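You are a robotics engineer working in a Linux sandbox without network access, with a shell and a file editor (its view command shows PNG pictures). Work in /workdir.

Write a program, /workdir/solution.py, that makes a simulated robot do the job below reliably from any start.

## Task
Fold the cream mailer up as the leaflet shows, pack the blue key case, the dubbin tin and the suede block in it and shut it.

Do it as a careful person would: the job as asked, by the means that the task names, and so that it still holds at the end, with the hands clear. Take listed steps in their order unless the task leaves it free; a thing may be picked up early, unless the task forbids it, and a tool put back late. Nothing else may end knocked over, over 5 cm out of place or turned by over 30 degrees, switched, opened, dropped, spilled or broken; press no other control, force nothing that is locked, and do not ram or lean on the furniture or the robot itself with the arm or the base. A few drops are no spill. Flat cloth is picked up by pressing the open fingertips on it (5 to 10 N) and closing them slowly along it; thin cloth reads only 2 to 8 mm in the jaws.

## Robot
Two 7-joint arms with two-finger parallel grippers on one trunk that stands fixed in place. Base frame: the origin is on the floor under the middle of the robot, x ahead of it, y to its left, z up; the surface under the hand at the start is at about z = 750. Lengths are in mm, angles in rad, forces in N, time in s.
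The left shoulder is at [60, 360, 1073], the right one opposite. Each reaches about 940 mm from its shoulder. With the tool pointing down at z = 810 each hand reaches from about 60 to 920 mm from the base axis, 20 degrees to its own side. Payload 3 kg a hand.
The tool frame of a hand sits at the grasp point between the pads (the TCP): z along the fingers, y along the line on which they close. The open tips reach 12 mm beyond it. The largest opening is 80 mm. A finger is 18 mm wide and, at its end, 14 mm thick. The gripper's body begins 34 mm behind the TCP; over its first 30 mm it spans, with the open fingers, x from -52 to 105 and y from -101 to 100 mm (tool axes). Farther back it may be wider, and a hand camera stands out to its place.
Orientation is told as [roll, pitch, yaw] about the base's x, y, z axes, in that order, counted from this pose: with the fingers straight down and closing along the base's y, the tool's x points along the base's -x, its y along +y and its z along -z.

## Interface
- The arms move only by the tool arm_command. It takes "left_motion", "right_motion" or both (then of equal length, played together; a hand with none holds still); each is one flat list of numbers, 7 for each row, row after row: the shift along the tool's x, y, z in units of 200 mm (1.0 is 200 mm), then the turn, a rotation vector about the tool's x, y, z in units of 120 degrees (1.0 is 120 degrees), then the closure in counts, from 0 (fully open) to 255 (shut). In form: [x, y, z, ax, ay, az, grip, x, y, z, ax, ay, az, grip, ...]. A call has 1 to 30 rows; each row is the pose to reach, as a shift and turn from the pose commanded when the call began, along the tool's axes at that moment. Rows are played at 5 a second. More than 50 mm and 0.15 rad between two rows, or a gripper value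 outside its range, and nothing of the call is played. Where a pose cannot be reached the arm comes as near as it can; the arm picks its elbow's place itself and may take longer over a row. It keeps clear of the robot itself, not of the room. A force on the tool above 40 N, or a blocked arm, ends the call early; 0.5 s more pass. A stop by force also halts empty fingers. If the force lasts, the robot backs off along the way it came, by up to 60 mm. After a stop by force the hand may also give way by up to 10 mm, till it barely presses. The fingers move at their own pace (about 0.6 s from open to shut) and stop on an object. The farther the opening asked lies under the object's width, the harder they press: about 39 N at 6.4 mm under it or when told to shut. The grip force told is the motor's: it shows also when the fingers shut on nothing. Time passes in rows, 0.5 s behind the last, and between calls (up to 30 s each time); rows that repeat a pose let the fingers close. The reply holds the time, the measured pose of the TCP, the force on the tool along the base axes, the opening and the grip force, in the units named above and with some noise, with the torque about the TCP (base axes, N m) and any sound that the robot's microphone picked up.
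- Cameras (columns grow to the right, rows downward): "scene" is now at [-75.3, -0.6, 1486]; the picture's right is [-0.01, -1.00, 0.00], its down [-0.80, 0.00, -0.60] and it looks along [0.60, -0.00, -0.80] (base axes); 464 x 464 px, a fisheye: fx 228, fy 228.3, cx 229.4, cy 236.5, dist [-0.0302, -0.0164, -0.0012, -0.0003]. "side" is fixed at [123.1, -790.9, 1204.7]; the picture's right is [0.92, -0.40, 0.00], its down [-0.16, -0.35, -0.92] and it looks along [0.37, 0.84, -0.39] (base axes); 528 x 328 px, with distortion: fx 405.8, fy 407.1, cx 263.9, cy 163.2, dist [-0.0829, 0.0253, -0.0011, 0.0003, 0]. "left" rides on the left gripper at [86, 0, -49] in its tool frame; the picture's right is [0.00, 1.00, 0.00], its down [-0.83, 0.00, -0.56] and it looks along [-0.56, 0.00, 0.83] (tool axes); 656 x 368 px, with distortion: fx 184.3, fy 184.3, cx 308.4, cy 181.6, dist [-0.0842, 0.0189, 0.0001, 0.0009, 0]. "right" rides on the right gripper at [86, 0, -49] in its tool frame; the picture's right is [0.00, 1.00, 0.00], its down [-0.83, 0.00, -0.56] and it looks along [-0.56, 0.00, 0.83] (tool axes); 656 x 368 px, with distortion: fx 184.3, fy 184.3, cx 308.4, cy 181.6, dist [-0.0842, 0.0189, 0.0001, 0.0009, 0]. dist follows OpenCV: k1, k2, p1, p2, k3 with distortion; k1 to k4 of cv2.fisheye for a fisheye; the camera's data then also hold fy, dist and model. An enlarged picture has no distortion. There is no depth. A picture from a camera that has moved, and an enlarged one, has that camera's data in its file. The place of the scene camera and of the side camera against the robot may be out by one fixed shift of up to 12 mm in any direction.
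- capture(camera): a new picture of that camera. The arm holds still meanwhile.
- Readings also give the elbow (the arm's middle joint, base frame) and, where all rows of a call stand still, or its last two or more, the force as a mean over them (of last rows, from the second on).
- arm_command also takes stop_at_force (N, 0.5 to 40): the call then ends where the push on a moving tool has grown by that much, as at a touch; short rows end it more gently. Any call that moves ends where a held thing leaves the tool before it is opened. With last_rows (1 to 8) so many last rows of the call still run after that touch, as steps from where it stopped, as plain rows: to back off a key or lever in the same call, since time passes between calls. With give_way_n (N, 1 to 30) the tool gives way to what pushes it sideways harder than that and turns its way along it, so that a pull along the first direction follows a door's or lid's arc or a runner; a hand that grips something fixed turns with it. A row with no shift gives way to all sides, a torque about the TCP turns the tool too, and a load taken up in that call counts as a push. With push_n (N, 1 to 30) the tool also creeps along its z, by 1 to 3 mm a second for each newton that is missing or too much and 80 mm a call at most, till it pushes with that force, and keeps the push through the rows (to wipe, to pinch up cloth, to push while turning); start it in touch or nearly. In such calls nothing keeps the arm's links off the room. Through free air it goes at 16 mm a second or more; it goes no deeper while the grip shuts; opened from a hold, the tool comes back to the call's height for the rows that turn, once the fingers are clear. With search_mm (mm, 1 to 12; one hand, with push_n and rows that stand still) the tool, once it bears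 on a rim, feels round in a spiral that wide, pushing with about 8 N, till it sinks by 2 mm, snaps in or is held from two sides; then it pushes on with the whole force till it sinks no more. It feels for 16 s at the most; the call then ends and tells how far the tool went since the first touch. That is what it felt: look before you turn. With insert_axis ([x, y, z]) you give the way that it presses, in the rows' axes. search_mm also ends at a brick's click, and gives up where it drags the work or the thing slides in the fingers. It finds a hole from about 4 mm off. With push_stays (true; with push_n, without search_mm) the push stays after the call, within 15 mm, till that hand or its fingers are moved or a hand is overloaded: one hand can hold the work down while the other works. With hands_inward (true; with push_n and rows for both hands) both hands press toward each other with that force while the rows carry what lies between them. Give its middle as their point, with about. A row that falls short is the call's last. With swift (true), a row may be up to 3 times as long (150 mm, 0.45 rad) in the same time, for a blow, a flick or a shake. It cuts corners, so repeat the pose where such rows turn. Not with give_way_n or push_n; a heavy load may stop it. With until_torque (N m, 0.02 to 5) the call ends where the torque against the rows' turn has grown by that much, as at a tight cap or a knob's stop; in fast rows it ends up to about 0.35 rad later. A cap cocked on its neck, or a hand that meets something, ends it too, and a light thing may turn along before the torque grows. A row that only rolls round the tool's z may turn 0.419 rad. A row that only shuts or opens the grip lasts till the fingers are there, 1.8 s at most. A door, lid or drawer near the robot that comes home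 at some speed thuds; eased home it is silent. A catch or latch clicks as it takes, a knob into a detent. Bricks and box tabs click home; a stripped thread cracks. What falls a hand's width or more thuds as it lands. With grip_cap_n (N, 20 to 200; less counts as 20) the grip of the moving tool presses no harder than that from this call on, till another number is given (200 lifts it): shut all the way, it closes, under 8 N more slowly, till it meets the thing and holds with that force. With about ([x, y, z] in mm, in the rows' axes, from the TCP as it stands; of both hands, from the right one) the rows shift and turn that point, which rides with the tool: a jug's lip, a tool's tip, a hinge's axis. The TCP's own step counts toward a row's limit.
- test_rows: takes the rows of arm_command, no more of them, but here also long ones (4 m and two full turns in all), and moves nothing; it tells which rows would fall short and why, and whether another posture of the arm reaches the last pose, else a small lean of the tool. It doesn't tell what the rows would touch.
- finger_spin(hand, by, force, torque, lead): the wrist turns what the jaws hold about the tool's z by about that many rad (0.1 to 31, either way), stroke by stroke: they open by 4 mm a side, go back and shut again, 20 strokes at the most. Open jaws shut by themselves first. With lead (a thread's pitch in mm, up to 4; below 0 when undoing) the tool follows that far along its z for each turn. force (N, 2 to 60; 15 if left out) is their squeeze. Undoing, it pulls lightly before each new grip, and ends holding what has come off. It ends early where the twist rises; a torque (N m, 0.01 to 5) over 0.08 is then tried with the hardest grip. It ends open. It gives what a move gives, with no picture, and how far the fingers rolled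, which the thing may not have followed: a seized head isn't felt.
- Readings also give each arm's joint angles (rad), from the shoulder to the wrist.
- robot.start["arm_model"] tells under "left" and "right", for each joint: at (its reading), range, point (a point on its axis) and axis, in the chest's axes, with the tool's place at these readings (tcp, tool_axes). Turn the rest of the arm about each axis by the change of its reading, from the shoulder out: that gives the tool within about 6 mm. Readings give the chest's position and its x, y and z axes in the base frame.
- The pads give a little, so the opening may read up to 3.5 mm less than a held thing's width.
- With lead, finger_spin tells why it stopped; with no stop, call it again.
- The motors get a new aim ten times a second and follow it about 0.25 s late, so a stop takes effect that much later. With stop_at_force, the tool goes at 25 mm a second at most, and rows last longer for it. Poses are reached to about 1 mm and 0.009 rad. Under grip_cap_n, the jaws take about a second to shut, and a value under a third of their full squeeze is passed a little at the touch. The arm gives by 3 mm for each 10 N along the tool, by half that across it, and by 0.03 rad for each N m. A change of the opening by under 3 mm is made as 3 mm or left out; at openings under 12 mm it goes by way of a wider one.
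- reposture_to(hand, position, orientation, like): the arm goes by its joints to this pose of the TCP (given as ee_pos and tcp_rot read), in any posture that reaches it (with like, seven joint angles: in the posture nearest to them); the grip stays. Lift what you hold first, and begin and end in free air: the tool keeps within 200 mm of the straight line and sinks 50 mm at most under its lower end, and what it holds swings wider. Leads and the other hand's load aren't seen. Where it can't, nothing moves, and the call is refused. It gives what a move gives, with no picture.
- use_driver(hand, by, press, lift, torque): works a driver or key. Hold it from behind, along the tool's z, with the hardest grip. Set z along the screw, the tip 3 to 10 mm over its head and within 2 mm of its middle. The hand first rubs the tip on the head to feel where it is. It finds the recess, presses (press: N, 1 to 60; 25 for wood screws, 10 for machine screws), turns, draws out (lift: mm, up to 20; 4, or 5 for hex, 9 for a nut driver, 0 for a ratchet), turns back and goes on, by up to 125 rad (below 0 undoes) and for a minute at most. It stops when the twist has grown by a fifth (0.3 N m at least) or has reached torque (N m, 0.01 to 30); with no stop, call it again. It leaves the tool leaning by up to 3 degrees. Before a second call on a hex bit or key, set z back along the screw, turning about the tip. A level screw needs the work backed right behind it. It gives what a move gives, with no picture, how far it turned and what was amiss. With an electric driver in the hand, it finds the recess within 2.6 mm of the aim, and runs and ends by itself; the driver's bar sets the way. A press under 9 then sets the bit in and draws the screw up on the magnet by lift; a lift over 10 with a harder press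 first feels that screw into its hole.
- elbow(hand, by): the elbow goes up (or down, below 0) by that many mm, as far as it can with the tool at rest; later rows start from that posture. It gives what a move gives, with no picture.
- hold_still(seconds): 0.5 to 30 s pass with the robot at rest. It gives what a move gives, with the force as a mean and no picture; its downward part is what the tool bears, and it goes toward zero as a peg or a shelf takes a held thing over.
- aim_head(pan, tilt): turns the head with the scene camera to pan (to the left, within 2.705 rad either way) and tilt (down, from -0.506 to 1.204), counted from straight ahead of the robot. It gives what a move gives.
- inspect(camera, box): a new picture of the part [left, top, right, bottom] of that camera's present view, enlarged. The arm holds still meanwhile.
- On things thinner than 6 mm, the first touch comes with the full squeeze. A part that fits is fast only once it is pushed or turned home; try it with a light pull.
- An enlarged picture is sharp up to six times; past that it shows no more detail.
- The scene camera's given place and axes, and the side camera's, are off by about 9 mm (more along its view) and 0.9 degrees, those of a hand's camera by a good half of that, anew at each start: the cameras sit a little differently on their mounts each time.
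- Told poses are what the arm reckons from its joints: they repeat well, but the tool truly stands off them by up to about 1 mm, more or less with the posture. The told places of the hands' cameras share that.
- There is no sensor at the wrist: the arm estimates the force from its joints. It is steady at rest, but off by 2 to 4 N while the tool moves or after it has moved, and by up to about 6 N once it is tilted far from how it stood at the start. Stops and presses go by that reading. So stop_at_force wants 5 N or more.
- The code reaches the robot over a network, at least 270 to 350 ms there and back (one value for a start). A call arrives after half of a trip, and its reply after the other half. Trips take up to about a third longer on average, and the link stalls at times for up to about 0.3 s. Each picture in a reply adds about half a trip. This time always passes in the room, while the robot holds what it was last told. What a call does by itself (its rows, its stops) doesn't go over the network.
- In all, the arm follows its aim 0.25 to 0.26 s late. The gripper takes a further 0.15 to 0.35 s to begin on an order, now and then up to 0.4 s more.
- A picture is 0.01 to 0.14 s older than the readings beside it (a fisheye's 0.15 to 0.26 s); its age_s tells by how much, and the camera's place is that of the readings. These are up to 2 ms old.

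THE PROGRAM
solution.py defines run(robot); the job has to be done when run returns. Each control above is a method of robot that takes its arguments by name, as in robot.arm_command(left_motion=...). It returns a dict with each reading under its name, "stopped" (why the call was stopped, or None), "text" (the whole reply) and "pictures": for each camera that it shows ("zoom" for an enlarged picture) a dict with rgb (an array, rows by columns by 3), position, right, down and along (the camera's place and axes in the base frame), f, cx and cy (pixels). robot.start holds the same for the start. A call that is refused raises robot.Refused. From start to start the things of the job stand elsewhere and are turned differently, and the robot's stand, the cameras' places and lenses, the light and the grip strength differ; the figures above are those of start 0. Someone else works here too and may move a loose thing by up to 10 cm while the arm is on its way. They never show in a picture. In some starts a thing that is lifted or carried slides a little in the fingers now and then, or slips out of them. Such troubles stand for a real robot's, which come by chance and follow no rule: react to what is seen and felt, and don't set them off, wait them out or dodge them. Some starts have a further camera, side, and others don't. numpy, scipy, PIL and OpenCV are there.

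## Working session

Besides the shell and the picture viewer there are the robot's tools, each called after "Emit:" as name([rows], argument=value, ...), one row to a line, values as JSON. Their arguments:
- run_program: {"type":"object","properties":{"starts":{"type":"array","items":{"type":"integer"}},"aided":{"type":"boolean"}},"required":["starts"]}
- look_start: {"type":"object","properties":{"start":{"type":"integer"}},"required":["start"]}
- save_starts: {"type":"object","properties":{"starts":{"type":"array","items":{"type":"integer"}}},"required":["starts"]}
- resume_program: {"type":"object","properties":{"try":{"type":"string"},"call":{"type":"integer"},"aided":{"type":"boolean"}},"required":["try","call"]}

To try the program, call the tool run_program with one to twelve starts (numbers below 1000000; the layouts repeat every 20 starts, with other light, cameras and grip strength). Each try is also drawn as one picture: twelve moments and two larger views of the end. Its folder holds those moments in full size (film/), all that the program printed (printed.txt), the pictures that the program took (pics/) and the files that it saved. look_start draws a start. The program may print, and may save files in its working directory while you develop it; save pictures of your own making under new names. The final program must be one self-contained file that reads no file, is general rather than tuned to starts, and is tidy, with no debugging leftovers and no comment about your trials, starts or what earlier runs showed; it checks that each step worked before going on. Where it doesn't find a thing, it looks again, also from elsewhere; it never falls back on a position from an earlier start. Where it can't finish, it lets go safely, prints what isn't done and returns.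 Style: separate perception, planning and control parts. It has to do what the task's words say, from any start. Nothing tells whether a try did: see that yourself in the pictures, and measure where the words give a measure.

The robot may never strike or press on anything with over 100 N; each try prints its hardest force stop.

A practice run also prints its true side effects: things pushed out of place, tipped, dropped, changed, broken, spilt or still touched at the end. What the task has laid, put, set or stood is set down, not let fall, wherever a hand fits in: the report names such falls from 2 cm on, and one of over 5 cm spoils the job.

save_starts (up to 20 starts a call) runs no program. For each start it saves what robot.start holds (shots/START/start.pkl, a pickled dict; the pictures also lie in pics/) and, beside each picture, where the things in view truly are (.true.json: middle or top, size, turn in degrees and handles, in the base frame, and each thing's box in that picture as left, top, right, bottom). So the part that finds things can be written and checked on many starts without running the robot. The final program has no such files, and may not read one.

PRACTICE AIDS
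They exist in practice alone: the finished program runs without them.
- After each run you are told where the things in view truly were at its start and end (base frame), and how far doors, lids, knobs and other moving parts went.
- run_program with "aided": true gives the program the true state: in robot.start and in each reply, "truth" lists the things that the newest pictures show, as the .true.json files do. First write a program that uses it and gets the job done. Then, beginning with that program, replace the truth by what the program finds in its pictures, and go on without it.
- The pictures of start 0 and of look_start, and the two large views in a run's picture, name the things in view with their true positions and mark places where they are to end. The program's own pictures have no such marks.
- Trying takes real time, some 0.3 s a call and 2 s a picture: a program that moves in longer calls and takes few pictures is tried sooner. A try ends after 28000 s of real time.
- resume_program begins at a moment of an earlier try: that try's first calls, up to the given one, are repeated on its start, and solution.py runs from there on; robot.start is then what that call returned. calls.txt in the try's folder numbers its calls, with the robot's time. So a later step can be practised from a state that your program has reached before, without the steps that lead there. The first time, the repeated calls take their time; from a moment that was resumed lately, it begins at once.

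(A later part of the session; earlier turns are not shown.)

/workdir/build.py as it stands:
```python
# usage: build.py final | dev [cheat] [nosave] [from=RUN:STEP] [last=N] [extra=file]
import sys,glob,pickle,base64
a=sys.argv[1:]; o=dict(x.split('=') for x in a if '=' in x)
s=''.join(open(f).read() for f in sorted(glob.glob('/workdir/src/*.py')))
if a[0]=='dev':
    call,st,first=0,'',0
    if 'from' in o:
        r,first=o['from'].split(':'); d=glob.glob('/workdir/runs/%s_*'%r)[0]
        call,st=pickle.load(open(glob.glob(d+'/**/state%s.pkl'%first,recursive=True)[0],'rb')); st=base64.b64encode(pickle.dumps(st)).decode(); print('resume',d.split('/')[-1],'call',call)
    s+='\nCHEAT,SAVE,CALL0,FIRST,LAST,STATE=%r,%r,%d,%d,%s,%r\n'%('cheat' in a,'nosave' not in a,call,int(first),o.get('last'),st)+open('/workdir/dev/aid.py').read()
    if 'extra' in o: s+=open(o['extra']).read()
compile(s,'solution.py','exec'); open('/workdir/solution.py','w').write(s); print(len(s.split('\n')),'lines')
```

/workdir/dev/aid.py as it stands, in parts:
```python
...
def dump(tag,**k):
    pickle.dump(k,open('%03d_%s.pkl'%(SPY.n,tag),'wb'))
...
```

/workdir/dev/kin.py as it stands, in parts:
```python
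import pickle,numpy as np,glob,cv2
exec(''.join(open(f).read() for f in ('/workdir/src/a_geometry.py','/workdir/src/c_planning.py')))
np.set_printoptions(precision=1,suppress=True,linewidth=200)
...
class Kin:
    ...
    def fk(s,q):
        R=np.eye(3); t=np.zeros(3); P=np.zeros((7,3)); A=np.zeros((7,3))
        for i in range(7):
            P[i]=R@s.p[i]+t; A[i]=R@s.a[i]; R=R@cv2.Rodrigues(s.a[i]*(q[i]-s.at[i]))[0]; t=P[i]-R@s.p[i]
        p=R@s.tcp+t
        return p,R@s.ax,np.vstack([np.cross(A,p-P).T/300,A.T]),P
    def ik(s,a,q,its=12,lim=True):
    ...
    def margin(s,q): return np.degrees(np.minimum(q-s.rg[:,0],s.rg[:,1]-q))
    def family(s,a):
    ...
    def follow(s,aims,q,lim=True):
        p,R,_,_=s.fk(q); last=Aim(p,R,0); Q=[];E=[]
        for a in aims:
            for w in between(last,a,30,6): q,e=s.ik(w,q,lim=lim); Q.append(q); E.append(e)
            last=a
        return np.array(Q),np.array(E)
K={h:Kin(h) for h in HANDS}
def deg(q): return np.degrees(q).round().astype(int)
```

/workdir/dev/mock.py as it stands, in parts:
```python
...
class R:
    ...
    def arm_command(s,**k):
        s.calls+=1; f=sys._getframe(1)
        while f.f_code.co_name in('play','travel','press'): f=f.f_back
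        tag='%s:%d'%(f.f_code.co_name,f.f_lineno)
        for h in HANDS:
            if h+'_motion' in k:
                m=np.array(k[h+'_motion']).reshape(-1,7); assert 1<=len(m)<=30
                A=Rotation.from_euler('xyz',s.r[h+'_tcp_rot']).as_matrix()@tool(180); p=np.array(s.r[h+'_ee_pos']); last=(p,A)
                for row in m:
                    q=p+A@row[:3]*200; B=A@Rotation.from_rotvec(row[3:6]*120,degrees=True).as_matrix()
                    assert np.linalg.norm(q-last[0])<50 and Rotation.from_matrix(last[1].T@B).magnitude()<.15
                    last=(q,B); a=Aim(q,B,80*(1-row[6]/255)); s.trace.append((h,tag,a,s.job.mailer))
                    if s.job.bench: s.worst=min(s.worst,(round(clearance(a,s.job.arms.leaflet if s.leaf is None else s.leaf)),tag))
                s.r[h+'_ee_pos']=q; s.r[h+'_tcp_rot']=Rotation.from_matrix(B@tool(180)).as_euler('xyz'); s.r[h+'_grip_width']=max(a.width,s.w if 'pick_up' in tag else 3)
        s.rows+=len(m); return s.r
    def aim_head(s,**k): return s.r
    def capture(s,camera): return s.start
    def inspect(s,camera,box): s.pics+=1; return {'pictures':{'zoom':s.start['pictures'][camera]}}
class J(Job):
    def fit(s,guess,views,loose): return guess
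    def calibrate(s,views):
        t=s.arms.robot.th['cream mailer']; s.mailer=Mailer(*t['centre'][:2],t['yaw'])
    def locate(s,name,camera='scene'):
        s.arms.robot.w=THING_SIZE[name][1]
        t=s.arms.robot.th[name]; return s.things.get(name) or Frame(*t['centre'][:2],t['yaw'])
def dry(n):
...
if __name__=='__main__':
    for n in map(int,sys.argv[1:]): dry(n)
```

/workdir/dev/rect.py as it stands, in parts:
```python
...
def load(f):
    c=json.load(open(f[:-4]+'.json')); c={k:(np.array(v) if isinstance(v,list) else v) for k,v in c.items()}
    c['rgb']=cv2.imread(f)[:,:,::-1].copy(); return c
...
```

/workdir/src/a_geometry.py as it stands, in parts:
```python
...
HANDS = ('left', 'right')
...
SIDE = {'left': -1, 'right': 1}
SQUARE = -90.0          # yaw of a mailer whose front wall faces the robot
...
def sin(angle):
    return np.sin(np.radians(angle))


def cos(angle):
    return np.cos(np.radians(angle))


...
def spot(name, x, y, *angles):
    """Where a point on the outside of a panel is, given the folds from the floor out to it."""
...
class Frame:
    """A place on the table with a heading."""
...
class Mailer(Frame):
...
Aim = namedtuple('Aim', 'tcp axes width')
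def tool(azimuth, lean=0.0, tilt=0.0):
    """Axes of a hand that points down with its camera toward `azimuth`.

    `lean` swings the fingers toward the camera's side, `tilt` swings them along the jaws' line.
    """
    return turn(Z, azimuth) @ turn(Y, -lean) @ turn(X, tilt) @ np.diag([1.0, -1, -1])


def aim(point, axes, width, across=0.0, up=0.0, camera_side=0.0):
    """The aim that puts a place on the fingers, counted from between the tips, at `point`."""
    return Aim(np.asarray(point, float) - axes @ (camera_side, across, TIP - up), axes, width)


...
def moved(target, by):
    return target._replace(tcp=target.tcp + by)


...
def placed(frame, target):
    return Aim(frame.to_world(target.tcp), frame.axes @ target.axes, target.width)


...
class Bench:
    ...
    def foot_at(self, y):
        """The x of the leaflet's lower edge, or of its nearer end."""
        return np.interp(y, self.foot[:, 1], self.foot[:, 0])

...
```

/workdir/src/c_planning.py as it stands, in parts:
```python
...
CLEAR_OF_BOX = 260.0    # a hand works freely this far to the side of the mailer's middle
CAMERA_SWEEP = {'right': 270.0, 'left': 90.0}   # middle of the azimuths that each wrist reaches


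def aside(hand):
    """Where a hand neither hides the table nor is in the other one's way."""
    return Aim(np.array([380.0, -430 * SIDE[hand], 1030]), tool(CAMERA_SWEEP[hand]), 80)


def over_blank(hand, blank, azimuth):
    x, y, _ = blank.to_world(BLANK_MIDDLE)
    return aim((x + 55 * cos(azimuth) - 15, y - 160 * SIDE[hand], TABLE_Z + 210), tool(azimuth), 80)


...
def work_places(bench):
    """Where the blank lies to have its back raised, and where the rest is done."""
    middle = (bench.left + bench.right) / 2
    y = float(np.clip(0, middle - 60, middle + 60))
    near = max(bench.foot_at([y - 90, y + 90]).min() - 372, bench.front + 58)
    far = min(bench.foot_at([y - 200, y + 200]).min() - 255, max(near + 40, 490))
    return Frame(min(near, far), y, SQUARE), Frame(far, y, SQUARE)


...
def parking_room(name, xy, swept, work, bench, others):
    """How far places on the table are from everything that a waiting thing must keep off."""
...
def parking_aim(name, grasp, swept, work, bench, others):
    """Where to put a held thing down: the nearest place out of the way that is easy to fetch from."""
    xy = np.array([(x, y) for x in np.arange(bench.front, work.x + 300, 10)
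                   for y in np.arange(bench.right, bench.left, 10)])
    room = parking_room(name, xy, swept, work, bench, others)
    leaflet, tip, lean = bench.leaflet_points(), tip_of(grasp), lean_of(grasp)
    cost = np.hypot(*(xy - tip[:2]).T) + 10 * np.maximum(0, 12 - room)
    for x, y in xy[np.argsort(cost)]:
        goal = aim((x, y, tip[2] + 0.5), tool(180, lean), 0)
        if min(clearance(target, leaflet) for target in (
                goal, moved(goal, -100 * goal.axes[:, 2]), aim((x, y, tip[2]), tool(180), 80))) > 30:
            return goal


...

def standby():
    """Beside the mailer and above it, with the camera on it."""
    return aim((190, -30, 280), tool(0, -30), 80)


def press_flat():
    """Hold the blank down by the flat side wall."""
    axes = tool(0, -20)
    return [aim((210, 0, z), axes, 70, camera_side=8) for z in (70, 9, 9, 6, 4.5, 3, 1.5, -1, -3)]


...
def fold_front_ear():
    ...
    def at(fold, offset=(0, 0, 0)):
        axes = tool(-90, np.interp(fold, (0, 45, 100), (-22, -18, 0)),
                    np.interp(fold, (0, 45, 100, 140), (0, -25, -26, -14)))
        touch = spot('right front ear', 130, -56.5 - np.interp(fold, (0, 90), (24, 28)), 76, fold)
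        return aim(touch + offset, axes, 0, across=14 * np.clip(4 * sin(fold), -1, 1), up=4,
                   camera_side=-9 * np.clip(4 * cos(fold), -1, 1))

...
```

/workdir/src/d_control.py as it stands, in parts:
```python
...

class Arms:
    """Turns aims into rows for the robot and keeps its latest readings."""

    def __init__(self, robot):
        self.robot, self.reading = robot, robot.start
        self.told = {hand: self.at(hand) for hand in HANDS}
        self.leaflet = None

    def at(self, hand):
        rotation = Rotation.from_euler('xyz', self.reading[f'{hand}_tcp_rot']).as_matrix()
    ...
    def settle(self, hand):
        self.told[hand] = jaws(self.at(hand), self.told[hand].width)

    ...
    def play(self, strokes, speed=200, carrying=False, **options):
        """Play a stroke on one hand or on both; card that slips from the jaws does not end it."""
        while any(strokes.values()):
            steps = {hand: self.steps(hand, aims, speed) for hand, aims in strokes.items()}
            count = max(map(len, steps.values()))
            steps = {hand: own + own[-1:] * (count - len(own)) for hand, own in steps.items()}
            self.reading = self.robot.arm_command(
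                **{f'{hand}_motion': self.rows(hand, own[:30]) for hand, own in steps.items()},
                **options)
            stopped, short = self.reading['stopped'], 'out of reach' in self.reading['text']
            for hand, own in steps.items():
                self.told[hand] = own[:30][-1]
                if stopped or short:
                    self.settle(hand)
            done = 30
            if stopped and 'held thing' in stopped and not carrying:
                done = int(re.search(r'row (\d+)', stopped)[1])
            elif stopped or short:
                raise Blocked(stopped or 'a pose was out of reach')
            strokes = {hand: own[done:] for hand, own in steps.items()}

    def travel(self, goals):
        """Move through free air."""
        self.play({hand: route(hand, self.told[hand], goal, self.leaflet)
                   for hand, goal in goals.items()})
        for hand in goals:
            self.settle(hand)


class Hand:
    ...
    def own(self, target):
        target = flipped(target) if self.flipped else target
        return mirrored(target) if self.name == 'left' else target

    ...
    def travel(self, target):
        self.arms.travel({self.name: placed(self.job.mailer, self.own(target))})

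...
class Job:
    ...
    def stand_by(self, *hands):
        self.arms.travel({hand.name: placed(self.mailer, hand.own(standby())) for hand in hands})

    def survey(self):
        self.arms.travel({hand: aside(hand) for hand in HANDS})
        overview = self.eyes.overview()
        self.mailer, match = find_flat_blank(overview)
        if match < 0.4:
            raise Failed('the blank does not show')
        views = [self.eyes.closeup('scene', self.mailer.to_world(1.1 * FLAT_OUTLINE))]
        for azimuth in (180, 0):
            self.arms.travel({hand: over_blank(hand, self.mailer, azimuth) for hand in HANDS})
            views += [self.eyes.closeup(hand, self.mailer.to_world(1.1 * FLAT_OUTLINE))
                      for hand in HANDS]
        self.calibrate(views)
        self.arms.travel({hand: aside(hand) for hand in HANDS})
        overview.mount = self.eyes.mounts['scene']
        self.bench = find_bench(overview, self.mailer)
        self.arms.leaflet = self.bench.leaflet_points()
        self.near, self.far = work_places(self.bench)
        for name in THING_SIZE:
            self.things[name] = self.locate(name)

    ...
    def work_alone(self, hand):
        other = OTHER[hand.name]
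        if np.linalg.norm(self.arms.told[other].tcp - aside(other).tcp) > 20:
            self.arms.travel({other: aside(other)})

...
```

```bash
cd /workdir; cat > /tmp/t.py <<'EOF'
exec(open('/workdir/dev/kin.py').read())
k=K['right']
def rep(name,aims,F,fam):
    o=[]
    for q in fam:
        Q,E=k.follow([placed(F,a) for a in aims],q); M=np.array([k.margin(x) for x in Q]); o.append('%3.0f/%d'%(M.min(),M.min(0).argmin()+1) if E.max()<.005 else '    -')
    print('  %-16s'%name,' '.join(o))
def famof(F,sb): 
    f=[q for q in k.family(placed(F,sb)) if k.margin(q).min()>5]
    return [min(f,key=lambda q:abs(deg(q)[4]-t)) for t in (72,65,58,50,40)]
for x in (285,305):
    F=Frame(x,0,-90); sb=aim((200,max(-30,470-x),260),tool(0,-20),80); fam=famof(F,sb); print('x',x)
    for lean,az,px in ((-20,0,210),(-10,0,210),(0,0,210),(-10,0,195),(-15,30,205),(-20,50,200)):
        p=[aim((px,0,z),tool(az,lean),70,camera_side=8) for z in (70,0)]
        rep('press %d %d %d'%(lean,az,px),p+[moved(p[0],50*Z),sb],F,fam)
def fe(l0,l1,t0,t1,az0=-90):
    def at(fold, offset=(0, 0, 0)):
        axes = tool(np.interp(fold,(0,100),(az0,-90)), np.interp(fold, (0, 45, 100), (l0, l1, 0)), np.interp(fold, (0, 45, 100, 140), (t0, t1, -26, -14)))
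        touch = spot('right front ear', 130, -56.5 - np.interp(fold, (0, 90), (24, 28)), 76, fold)
        return aim(touch + offset, axes, 0, across=14 * np.clip(4 * sin(fold), -1, 1), up=4, camera_side=-9 * np.clip(4 * cos(fold), -1, 1))
    return [at(0, (0, -25, 80)), at(0, (0, -14, 0))]+[at(f) for f in range(0,161,16)]+[at(120), at(85), at(80, (6, 0, 50)), aim((200, -40, 140), tool(-80), 0)]
for x,y in ((385,0),(420,0),(490,0),(490,-96),(490,96),(550,0)):
    F=Frame(x,y,-90); sb=aim((200,max(-30,470-x),260),tool(0,-20),80); fam=famof(F,sb); print('x',x,y)
    for a in ((-22,-18,0,-25),(-22,-18,-25,-25),(-14,-12,-20,-25),(-14,-12,-20,-25,-60)):
        rep(str(a).replace(' ',''),fe(*a)+[sb],F,fam)
EOF
time python3 /tmp/t.py
```

```text
x 285
  press -20 0 210      -     -     -     -     -
  press -10 0 210      -     -     -     -     -
  press 0 0 210      3/4   2/4   1/4   0/4   0/4
  press -10 0 195    1/4   1/4   0/4     -     -
  press -15 30 205   3/4   2/4   1/4   1/4   0/4
  press -20 50 200   7/4   6/4   5/4   4/4   4/4
x 305
  press -20 0 210    0/4   0/4   0/4     -   0/4
  press -10 0 210    3/4   2/4   1/4     -   0/4
  press 0 0 210      6/4   5/4   4/4   2/4   0/3
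  press -10 0 195    4/4   4/4   3/4     -   0/4
  press -15 30 205   6/4   5/4   4/4     -   3/4
  press -20 50 200  11/4   9/4   8/4   4/4   7/4
x 385 0
  (-22,-18,0,-25)    0/2   4/4   5/4   5/4   4/4
  (-22,-18,-25,-25)   0/4   0/4   1/4   2/4   0/3
  (-14,-12,-20,-25)   0/4   1/4   2/4   3/4   4/4
  (-14,-12,-20,-25,-60)   2/4   3/4   3/4   4/4     -
x 420 0
  (-22,-18,0,-25)    3/2   8/4   8/4   9/4   8/4
  (-22,-18,-25,-25)   2/4   3/4   5/4   7/4   8/4
  (-14,-12,-20,-25)   4/4   5/4   6/4   8/4   8/4
  (-14,-12,-20,-25,-60)   7/4   8/4   8/4   9/4     -
x 490 0
  (-22,-18,0,-25)   12/2  16/4  16/4  16/4     -
  (-22,-18,-25,-25)  11/4  13/4  14/4  15/4     -
  (-14,-12,-20,-25)  14/4  15/4  16/4  16/4  16/4
  (-14,-12,-20,-25,-60)  18/4  19/4  19/4  18/4  17/4
x 490 -96
  (-22,-18,0,-25)    2/2   8/4   8/4   9/4   0/6
  (-22,-18,-25,-25)   4/4   5/4   6/4   8/4     -
  (-14,-12,-20,-25)   7/4   8/4   9/4  10/4     -
  (-14,-12,-20,-25,-60)  13/4  13/4  14/4  13/4  12/4
x 490 96
  (-22,-18,0,-25)   17/2  26/4  26/4  25/4     -
  (-22,-18,-25,-25)  22/4  23/4  24/4  24/4     -
  (-14,-12,-20,-25)  25/4  25/4  26/4  25/4   5/6
  (-14,-12,-20,-25,-60)  27/4  28/4  28/4  27/4  24/4
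x 550 0
  (-22,-18,0,-25)   18/2  24/4  25/4  25/4  22/4
  (-22,-18,-25,-25)  21/4  22/4  23/4  24/4     -
  (-14,-12,-20,-25)  24/4  24/4  25/4  25/4  12/6
  (-14,-12,-20,-25,-60)  28/4  28/4  28/4  28/4  23/4
real	0m27.112s
user	0m25.787s
sys	0m0.179s
```

```bash
cd /workdir; python3 - <<'EOF'
p='src/c_planning.py'; s=open(p).read()
old=s[s.index('def aside(hand)'):s.index('def over_blank')]
s=s.replace(old,'''def standby(hand):
    """High beside the work, hiding none of it and with the camera on it."""
    return Aim(np.array([480.0, -300 * SIDE[hand], 1150]), tool(CAMERA_SWEEP[hand], -15), 80)


''')
old=s[s.index('def standby():'):s.index('def press_flat')]
s=s.replace(old,'')
s=s.replace("CAMERA_SWEEP = {","SHOULDER = np.array([60.0, 360.0])\nCAMERA_SWEEP = {")
s=s.replace('''    near = max(bench.foot_at([y - 90, y + 90]).min() - 372, bench.front + 58)
    far = min(bench.foot_at([y - 200, y + 200]).min() - 255, max(near + 40, 490))
    return Frame(min(near, far), y, SQUARE), Frame(far, y, SQUARE)''','''    near = max(min(bench.foot_at([y - 90, y + 90]).min() - 372, 430), bench.front + 58)
    far = min(bench.foot_at([y - 200, y + 200]).min() - 225, max(near + 40, 490))
    off_left_shoulder = np.clip(345 - near, 0, 50)
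    return Frame(min(near, far), y - off_left_shoulder, SQUARE), Frame(far, y, SQUARE)''')
s=s.replace('''    room = parking_room(name, xy, swept, work, bench, others)
    leaflet''','''    room = np.minimum(parking_room(name, xy, swept, work, bench, others),
                      np.hypot(*(np.abs(xy) - SHOULDER).T) - 300)
    leaflet''')
s=s.replace("    axes = tool(0, -20)\n    return [aim((210","    axes = tool(0, -10)\n    return [aim((210")
open(p,'w').write(s)

p='src/d_control.py'; s=open(p).read()
s=s.replace('''class Arms:
''','''# Joint angles of either arm at its standby, from which every stroke stays within the joints' ranges.
POSTURE = np.radians([-50, -45, 60, 130, 55, 80, -110])


class Arms:
''')
s=s.replace('''            self.settle(hand)


class Hand:''','''            self.settle(hand)

    def stand_by(self, *hands):
        self.travel({hand: standby(hand) for hand in hands})
        for hand in hands:
            if np.abs(self.reading[f'{hand}_joint angles'] - POSTURE).max() > 0.3:
                tcp, axes, _ = standby(hand)
                self.reading = self.robot.reposture_to(
                    hand=hand, position=tcp.tolist(), like=POSTURE.tolist(),
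                    orientation=Rotation.from_matrix(axes @ tool(180)).as_euler('xyz').tolist())
                self.settle(hand)


class Hand:''')
s=s.replace("self.arms.travel({hand.name: placed(self.mailer, hand.own(standby())) for hand in hands})","self.arms.stand_by(*(hand.name for hand in hands))")
s=s.replace("self.arms.travel({hand: aside(hand) for hand in HANDS})","self.arms.stand_by(*HANDS)")
s=s.replace('''        if np.linalg.norm(self.arms.told[other].tcp - aside(other).tcp) > 20:
            self.arms.travel({other: aside(other)})''','''        if np.linalg.norm(self.arms.told[other].tcp - standby(other).tcp) > 20:
            self.arms.stand_by(other)''')
open(p,'w').write(s)
p='dev/mock.py'; s=open(p).read()
s=s.replace("    def aim_head(s","""    def reposture_to(s,hand,**k): s.trace.append((hand,'RESET',None,None)); return s.r
    def aim_head(s""")
s=s.replace("if s.job.bench: s.worst=","if s.job.bench and q[0]>s.job.bench.foot[:,0].min()-250: s.worst=")
s=s.replace("    for n in map(int,sys.argv[1:]): dry(n)","""    for n in map(int,sys.argv[1:]):
        r=dry(n); pickle.dump([(h,t,a and tuple(a)) for h,t,a,m in r.trace],open(f'/tmp/trace{n}.pkl','wb'))""")
s=s.replace("class J(Job):","""_ffb=find_flat_blank
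def find_flat_blank(v):
    t=CUR.th['cream mailer']; return Mailer(*t['centre'][:2],t['yaw']),1
class J(Job):""").replace("    r=R(n);","    global CUR\n    r=CUR=R(n);")
open(p,'w').write(s)
EOF
cat > dev/reach.py <<'EOF'
# emulate the arm's local solver along the mock traces
import sys
exec(open('/workdir/dev/kin.py').read())
def posture(q5):
    k=K['right']; fam=[q for q in k.family(standby('right')) if k.margin(q).min()>3]
    return min(fam,key=lambda q:abs(deg(q)[4]-q5))
def check(n,P,thr=9):
    q={h:P.copy() for h in HANDS}; worst={}; on={h:False for h in HANDS}
    for h,tag,a in pickle.load(open(f'/tmp/trace{n}.pkl','rb')):
        if tag=='RESET':
            if not on[h] or np.abs(q[h]-P).max()>.3: q[h]=P.copy()
            on[h]=True; continue
        if not on[h]: continue
        q[h],e=K[h].ik(Aim(*a),q[h]); m=K[h].margin(q[h]); v=(m.min() if e<.01 else -e*300,m.argmin()+1)
        if v[0]<thr: worst[h[0]+' '+tag]=min(worst.get(h[0]+' '+tag,(99,0)),v)
    return worst
if __name__=='__main__':
    for q5 in map(int,sys.argv[1].split(',')):
        P=posture(q5); print('posture',deg(P),'elbow',K['right'].fk(P)[3][3])
        for n in map(int,sys.argv[2:]): print(' ',n,'; '.join('%s %.0f/j%d'%(t,*v) for t,v in check(n,P).items())[:230])
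EOF
(time python3 dev/mock.py $(seq 0 9)) > /tmp/m1 2>&1 & python3 dev/mock.py $(seq 10 19) > /tmp/m2 2>&1; wait; cat /tmp/m1 /tmp/m2; time python3 dev/reach.py 15,40,55,70 0 1 9
```

```text
0 calls 171 pics 69 time 576 leaflet (32, 'swing:1343') near 304 far 427 y 0 {'blue': (676, 262), 'dubb': (526, -270), 'sued': (553, -365)}
1 calls 171 pics 69 time 571 leaflet (37, 'swing:1343') near 390 far 490 y 0 {'blue': (616, 276), 'dubb': (626, -308), 'sued': (712, -278)}
2 calls 181 pics 69 time 598 leaflet (15, 'pick_up:1213') near 299 far 441 y 0 {'blue': (566, 374), 'dubb': (616, -276), 'sued': (536, -316)}
3 calls 182 pics 69 time 597 leaflet (23, 'park:1226') near 389 far 490 y 90 {'blue': (668, 410), 'dubb': (598, -190), 'sued': (698, -220)}
4 calls 176 pics 69 time 588 leaflet (17, 'swing:1343') near 381 far 490 y 0 {'blue': (624, 351), 'dubb': (712, -276), 'sued': (362, -276)}
5 calls 175 pics 69 time 581 leaflet (-15, 'pick_up:1213') near 360 far 490 y 0 {'blue': (642, 331), 'dubb': (374, -292), 'sued': (634, -272)}
6 calls 181 pics 69 time 594 leaflet (0, 'swing:1343') near 370 far 490 y 48 {'blue': (608, 342), 'dubb': (618, -228), 'sued': (748, -228)}
7 calls 176 pics 69 time 582 leaflet (33, 'swing:1343') near 423 far 490 y 0 {'blue': (640, 280), 'dubb': (640, -298), 'sued': (380, -280)}
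8 calls 182 pics 69 time 595 leaflet (23, 'swing:1343') near 392 far 490 y 0 {'blue': (610, 362), 'dubb': (380, -278), 'sued': (680, -278)}
9 calls 183 pics 69 time 607 leaflet (25, 'swing:1343') near 374 far 490 y 96 {'blue': (612, 404), 'dubb': (672, -176), 'sued': (582, -176)}

real	1m25.242s
user	1m20.723s
sys	0m1.215s
10 calls 177 pics 69 time 586 leaflet (31, 'pick_up:1213') near 336 far 462 y 0 {'blue': (618, 287), 'dubb': (356, -282), 'sued': (596, -272)}
11 calls 182 pics 69 time 602 leaflet (46, 'pick_up:1207') near 430 far 490 y 0 {'blue': (612, 272), 'dubb': (592, -378), 'sued': (782, -348)}
12 calls 177 pics 69 time 585 leaflet (18, 'turn_wing:1493') near 355 far 479 y 0 {'blue': (606, 302), 'dubb': (586, -298), 'sued': (364, -392)}
13 calls 177 pics 69 time 585 leaflet (8, 'swing:1343') near 430 far 490 y 14 {'blue': (607, 377), 'dubb': (634, -264), 'sued': (374, -264)}
14 calls 185 pics 73 time 615 leaflet (33, 'swing:1343') near 430 far 490 y 0 {'blue': (616, 332), 'dubb': (376, -288), 'sued': (636, -288)}
15 calls 176 pics 69 time 583 leaflet (25, 'swing:1343') near 415 far 490 y 0 {'blue': (608, 354), 'dubb': (578, -266), 'sued': (666, -278)}
16 calls 175 pics 69 time 582 leaflet (21, 'swing:1343') near 347 far 487 y 0 {'blue': (768, 326), 'dubb': (372, -284), 'sued': (592, -274)}
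17 calls 175 pics 69 time 581 leaflet (13, 'pick_up:1213') near 349 far 475 y 0 {'blue': (623, 300), 'dubb': (364, -276), 'sued': (614, -276)}
18 calls 181 pics 69 time 597 leaflet (-7, 'park:1226') near 430 far 490 y 20 {'blue': (600, 442), 'dubb': (720, -258), 'sued': (610, -258)}
19 calls 185 pics 73 time 618 leaflet (31, 'draw:1291') near 430 far 490 y 0 {'blue': (610, 340), 'dubb': (590, -300), 'sued': (740, -280)}
posture [  2 -25   0 133  16  72 -93] elbow [   2.  -362.7 1394.4]
  0 l hook:1315 7/j3; l hook:1316 -68/j3; l front_hand:1259 -68/j3; l draw:1289 -70/j3; l draw:1291 -92/j3; l draw:1295 -92/j3; l stand_by:1023 -135/j5; l hold_flat:1303 2/j4; r crease:1326 1/j4; l leave_flat:1306 1/j4; r draw:1289 7/
  1 r lever:1268 9/j4; r hook:1316 5/j4; r crease:1327 2/j3; r crease:1328 0/j3; r crease:1329 1/j3; r sweep:1366 7/j4; r sweep:1367 -34/j6; r sweep:1368 -59/j6; r stand_by:1023 -126/j5; l sweep:1366 7/j4; l sweep:1367 -34/j6; l sweep
  9 l draw:1295 8/j4; l stand_by:1023 -127/j5; l hold_flat:1303 5/j4; r crease:1327 4/j3; r crease:1328 3/j3; r crease:1329 4/j3; l leave_flat:1306 3/j4; l draw:1289 6/j4; r sweep:1367 -144/j7; r sweep:1368 -69/j6; r stand_by:1023 -12
posture [ -55  -38   45  131   40   85 -114] elbow [  23.1 -207.  1359.2]
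  0 l hold_flat:1303 6/j4; r crease:1326 3/j2; r crease:1327 2/j2; l leave_flat:1306 -4/j3; l stand_by:1023 -135/j5; r sweep:1366 7/j4; l sweep:1367 0/j6; l sweep:1368 -14/j5; l sweep:1366 7/j4
  1 
  9 l front_hand:1259 2/j7; l draw:1289 0/j7; l draw:1291 2/j7; l draw:1295 8/j4; l hold_flat:1303 9/j4; r crease:1326 6/j2; r crease:1327 4/j2; l leave_flat:1306 3/j4; l stand_by:1023 5/j4; l sweep:1366 8/j4; l shut:1509 0/j6; l shut
posture [ -78  -57   54  128   55  102 -127] elbow [  74.6 -112.6 1285.7]
  0 l survey:1181 4/j7; r survey:1181 5/j2; r pick_up:1207 0/j2; r pick_up:1212 0/j2; r pick_up:1213 0/j2; r park:1226 0/j2; r park:1230 0/j2; r stand_by:1023 1/j2; l front_hand:1259 1/j2; l lever:1268 0/j2; l lever:1270 0/j2; l lever
  1 l survey:1181 7/j2; r survey:1181 1/j7; r stand_by:1023 1/j2; l pick_up:1207 3/j2; l pick_up:1212 0/j2; l pick_up:1213 0/j2; l park:1226 0/j2; l park:1230 0/j2; l stand_by:1023 6/j2; l hold_flat:1303 6/j2; r crease:1326 1/j2; r cr
  9 l survey:1181 0/j7; r survey:1181 5/j2; l stand_by:1023 1/j2; r pick_up:1207 5/j2; r pick_up:1212 1/j2; r pick_up:1213 0/j2; r park:1226 0/j2; r park:1230 0/j2; r stand_by:1023 3/j2; l lever:1273 4/j2; l lever:1274 4/j2; l hook:13
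posture [ -99  -84   51  125   71  128 -139] elbow [ 174.2  -66.5 1159.4]
  0 l survey:1181 0/j2; r survey:1181 0/j2; l stand_by:1023 0/j2; r pick_up:1207 0/j2; r pick_up:1212 0/j2; r pick_up:1213 0/j2; r park:1226 0/j2; r park:1230 0/j2; r stand_by:1023 0/j2; l front_hand:1259 0/j2; l lever:1268 0/j2; l le
  1 l survey:1181 0/j2; r survey:1181 0/j2; r stand_by:1023 0/j2; l pick_up:1207 0/j2; l pick_up:1212 0/j2; l pick_up:1213 0/j2; l park:1226 0/j2; l park:1230 0/j2; l stand_by:1023 1/j2; r front_hand:1259 0/j2; r lever:1268 0/j2; r le
  9 l survey:1181 0/j2; r survey:1181 0/j2; l stand_by:1023 0/j2; l pick_up:1207 0/j2; l pick_up:1212 0/j2; l pick_up:1213 0/j2; l park:1226 0/j2; l park:1230 3/j2; r pick_up:1207 0/j2; r pick_up:1212 0/j2; r pick_up:1213 0/j2; r park
real	0m41.076s
user	0m39.919s
sys	0m0.180s
```

```bash
cd /workdir; ls; wc -l src/* dev/*.py build.py; cat src/a_geometry.py
```

```text
build.py
dev
mk.sh
pics
runs
sheet.py
shots
solution.py
src
start0
   262 src/a_geometry.py
   165 src/b_perception.py
   520 src/c_planning.py
   582 src/d_control.py
   112 dev/aid.py
    25 dev/e1.py
    18 dev/e2.py
    17 dev/e3.py
     8 dev/e4.py
    10 dev/e5.py
    10 dev/e6.py
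    13 dev/e7.py
    11 dev/e8.py
    17 dev/e9.py
    71 dev/geo.py
    28 dev/ik.py
    51 dev/kin.py
   113 dev/lib.py
    50 dev/mock.py
    51 dev/ops.py
    70 dev/ops2.py
   150 dev/ops3.py
    96 dev/ops4.py
    20 dev/reach.py
    21 dev/rect.py
    11 dev/t_survey.py
    13 dev/top.py
    12 build.py
  2527 total
"""Fold a roll-end mailer from its flat blank, pack three things in it and shut it.

The program has four parts: geometry (the blank and the hand), perception (what the pictures
show), planning (where to work and how each stroke runs) and control (moving and checking).
Lengths are in mm and angles in degrees.
"""
import re
from collections import namedtuple
from contextlib import suppress
from dataclasses import dataclass, field, replace

import cv2
import numpy as np
from scipy.spatial import KDTree
from scipy.spatial.transform import Rotation

# =================================================================================================
# Geometry
# =================================================================================================

TABLE_Z = 750.0
TIP = 12.0              # the fingertips reach this far beyond the tool point
PAD = 18.0              # height and width of a finger pad
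FINGER = 14.0           # thickness of a fingertip
BOARD = 3.0             # thickness of the card
THING_HEIGHT = 17.0
X, Y, Z = np.eye(3)
HANDS = ('left', 'right')
OTHER = {'left': 'right', 'right': 'left'}
SIDE = {'left': -1, 'right': 1}
SQUARE = -90.0          # yaw of a mailer whose front wall faces the robot

THING_SIZE = {'blue key case': (95, 50), 'dubbin tin': (48, 48), 'suede block': (62, 30)}


def sin(angle):
    return np.sin(np.radians(angle))


def cos(angle):
    return np.cos(np.radians(angle))


def wrap(angle, low=-180.0):
    return (angle - low) % 360 + low


def turn(axis, angle):
    return Rotation.from_rotvec(np.radians(angle) * np.asarray(axis, float)).as_matrix()


def rectangle(x0, x1, y0, y1):
    return [(x0, y0), (x1, y0), (x1, y1), (x0, y1)]


# A panel of the flat blank. The mailer's frame has its origin under the middle of the floor,
# x toward the right wall and y toward the lid. `outward` points from the crease into the panel.
Panel = namedtuple('Panel', 'parent crease outward outline')


def blank_panels():
    ear = [(90, 59), (135, 59), (140, 64), (140, 99), (116, 113), (90, 115)]
    wing = [(82, 120), (90, 122), (98, 125.5), (106, 132), (114, 141), (122, 152), (132, 166),
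            (132, 202), (82, 220)]
    tuck = [(-77, 227), (77, 227), (77, 259), (71, 274), (55, 281), (-55, 281), (-71, 274),
            (-77, 259)]
    inner = [(161, -54.5), (218.5, -51.5), (218.5, 51.5), (161, 54.5)]
    panels = {
        'floor': Panel(None, None, None, rectangle(-93.2, 93.2, -56.5, 56.5)),
        'front': Panel('floor', (0, -56.5), (0, -1), rectangle(-90, 90, -116.8, -56.5)),
        'back': Panel('floor', (0, 56.5), (0, 1), rectangle(-90, 90, 56.5, 117.3)),
        'lid': Panel('back', (0, 117.3), (0, 1), rectangle(-82, 82, 117.3, 227)),
        'tuck': Panel('lid', (0, 227), (0, 1), tuck)}
    for side, sign in SIDE.items():
        for name, parent, crease, outline in (
                ('front ear', 'front', 90, [(x, -y) for x, y in ear]),
                ('back ear', 'back', 90, ear),
                ('wing', 'lid', 82, wing),
                ('outer', 'floor', 93.2, rectangle(93.2, 154.2, -58, 58)),
                ('top', f'{side} outer', 154.2, rectangle(154.2, 161, -55, 55)),
                ('inner', f'{side} top', 161, inner)):
            panels[f'{side} {name}'] = Panel(parent, (sign * crease, 0), (sign, 0),
                                             [(sign * x, y) for x, y in outline])
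    return panels


PANELS = blank_panels()
FLAT_OUTLINE = np.array([(x, y, 0) for panel in PANELS.values() for x, y in panel.outline])
BLANK_MIDDLE = np.array([0, 70.0, 0])


def hinge(name, angle):
    """The 4 x 4 motion of a panel against its parent."""
    panel = PANELS[name]
    motion = np.eye(4)
    if panel.parent and angle:
        pivot = np.array([*panel.crease, BOARD / 2])
        motion[:3, :3] = turn((panel.outward[1], -panel.outward[0], 0), angle)
        motion[:3, 3] = pivot - motion[:3, :3] @ pivot
    return motion


def spot(name, x, y, *angles):
    """Where a point on the outside of a panel is, given the folds from the floor out to it."""
    point = np.array([x, y, 0, 1.0])
    for angle in reversed(angles):
        point = hinge(name, angle) @ point
        name = PANELS[name].parent
    return point[:3]


@dataclass
class Frame:
    """A place on the table with a heading."""
    x: float
    y: float
    yaw: float

    @property
    def origin(self):
        return np.array([self.x, self.y, TABLE_Z])

    @property
    def axes(self):
        return turn(Z, self.yaw)

    def to_world(self, points):
        return np.asarray(points, float) @ self.axes.T + self.origin

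    def to_local(self, points):
        return (np.asarray(points, float) - self.origin) @ self.axes


@dataclass
class Mailer(Frame):
    folds: dict = field(default_factory=lambda: dict.fromkeys(PANELS, 0.0))

    def folded(self, folds):
        return replace(self, folds={**self.folds, **folds})

    def motions(self):
        """For each panel, the motion from the flat blank's coordinates to the world."""
        place = np.eye(4)
        place[:3, :3], place[:3, 3] = self.axes, self.origin
        motions = {None: place}
        for name, panel in PANELS.items():
            motions[name] = motions[panel.parent] @ hinge(name, self.folds[name])
        return np.array([motions[name] for name in PANELS])

    def outlines(self):
        return [np.array([(x, y, BOARD / 2, 1) for x, y in panel.outline]) @ motion[:3].T
                for panel, motion in zip(PANELS.values(), self.motions())]


# What a hand is told: its tool point, its axes and the opening of its jaws.
Aim = namedtuple('Aim', 'tcp axes width')


def tool(azimuth, lean=0.0, tilt=0.0):
    """Axes of a hand that points down with its camera toward `azimuth`.

    `lean` swings the fingers toward the camera's side, `tilt` swings them along the jaws' line.
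    """
    return turn(Z, azimuth) @ turn(Y, -lean) @ turn(X, tilt) @ np.diag([1.0, -1, -1])


def aim(point, axes, width, across=0.0, up=0.0, camera_side=0.0):
    """The aim that puts a place on the fingers, counted from between the tips, at `point`."""
    return Aim(np.asarray(point, float) - axes @ (camera_side, across, TIP - up), axes, width)


def tip_of(target):
    return target.tcp + TIP * target.axes[:, 2]


def moved(target, by):
    return target._replace(tcp=target.tcp + by)


def jaws(target, width):
    return target._replace(width=width)


def swung(target, pivot, axis, angle):
    rotation = turn(axis, angle)
    return Aim(pivot + rotation @ (target.tcp - pivot), rotation @ target.axes, target.width)


def between(first, last, longest, widest):
    """Evenly spaced aims after `first` and up to `last`, with steps no longer or wider than given."""
    shift = last.tcp - first.tcp
    spin = Rotation.from_matrix(first.axes.T @ last.axes).as_rotvec(degrees=True)
    count = int(max(np.linalg.norm(shift) / longest, np.linalg.norm(spin) / widest) - 1e-6) + 1
    return [Aim(first.tcp + share * shift, first.axes @ turn(spin, share), last.width)
            for share in np.arange(1, count + 1) / count]


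def mirrored(target):
    mirror = np.diag([-1.0, 1, 1])
    return Aim(mirror @ target.tcp, mirror @ target.axes @ np.diag([1.0, -1, 1]), target.width)


def flipped(target):
    """The same fingers in the same places, with the camera on the other side."""
    return target._replace(axes=target.axes @ np.diag([-1.0, -1, 1]))


def azimuth_of(target):
    return np.degrees(np.arctan2(target.axes[0, 1], -target.axes[1, 1]))


def lean_of(target):
    return np.degrees(np.arcsin(np.clip(target.axes[2, 0], -1, 1)))


def placed(frame, target):
    return Aim(frame.to_world(target.tcp), frame.axes @ target.axes, target.width)


def unplaced(frame, target):
    return Aim(frame.to_local(target.tcp), frame.axes.T @ target.axes, target.width)


def hand_boxes(width):
    """Middles and half sizes of boxes that cover a hand, in its tool frame."""
    boxes = [(-31, 31, -101, 101, -100, -34), (-52, 52, -45, 45, -100, -34),
             (52, 105, -25, 25, -88, -34), (-50, 50, -50, 50, -320, -100)]
    for sign in (-1, 1):
        for near, far, z0, z1 in ((0, 14, -6, 12), (6, 26, -34, -6)):
            boxes.append((-9, 9, *sorted((sign * (width / 2 + near), sign * (width / 2 + far))),
                          z0, z1))
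    boxes = np.array(boxes, float)
    return (boxes[:, ::2] + boxes[:, 1::2]) / 2, (boxes[:, 1::2] - boxes[:, ::2]) / 2


def clearance(target, points):
    """The least distance from a hand to some points."""
    middles, halves = hand_boxes(target.width)
    outside = np.abs(((points - target.tcp) @ target.axes)[:, None] - middles) - halves
    distance = np.linalg.norm(np.maximum(outside, 0), axis=2) + np.minimum(outside.max(2), 0)
    return distance.min()


@dataclass
class Bench:
    """The table and the leaflet that stands on it."""
    front: float        # x of the near edge
    right: float        # y of the side edges
    left: float
    foot: np.ndarray    # the two ends of the leaflet's lower edge, the right one first

    def foot_at(self, y):
        """The x of the leaflet's lower edge, or of its nearer end."""
        return np.interp(y, self.foot[:, 1], self.foot[:, 0])

    def leaflet_points(self):
        along = self.foot[1] - self.foot[0]
        behind = np.array([along[1], -along[0]]) / np.linalg.norm(along)
        sheet = [(0.21 * z, z) for z in range(0, 291, 15)]
        prop = [(depth, 0) for depth in range(20, 141, 20)]
        return np.array([(*(self.foot[0] + share * along + depth * behind), TABLE_Z + z)
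                         for share in np.linspace(0, 1, 36) for depth, z in sheet + prop])
```

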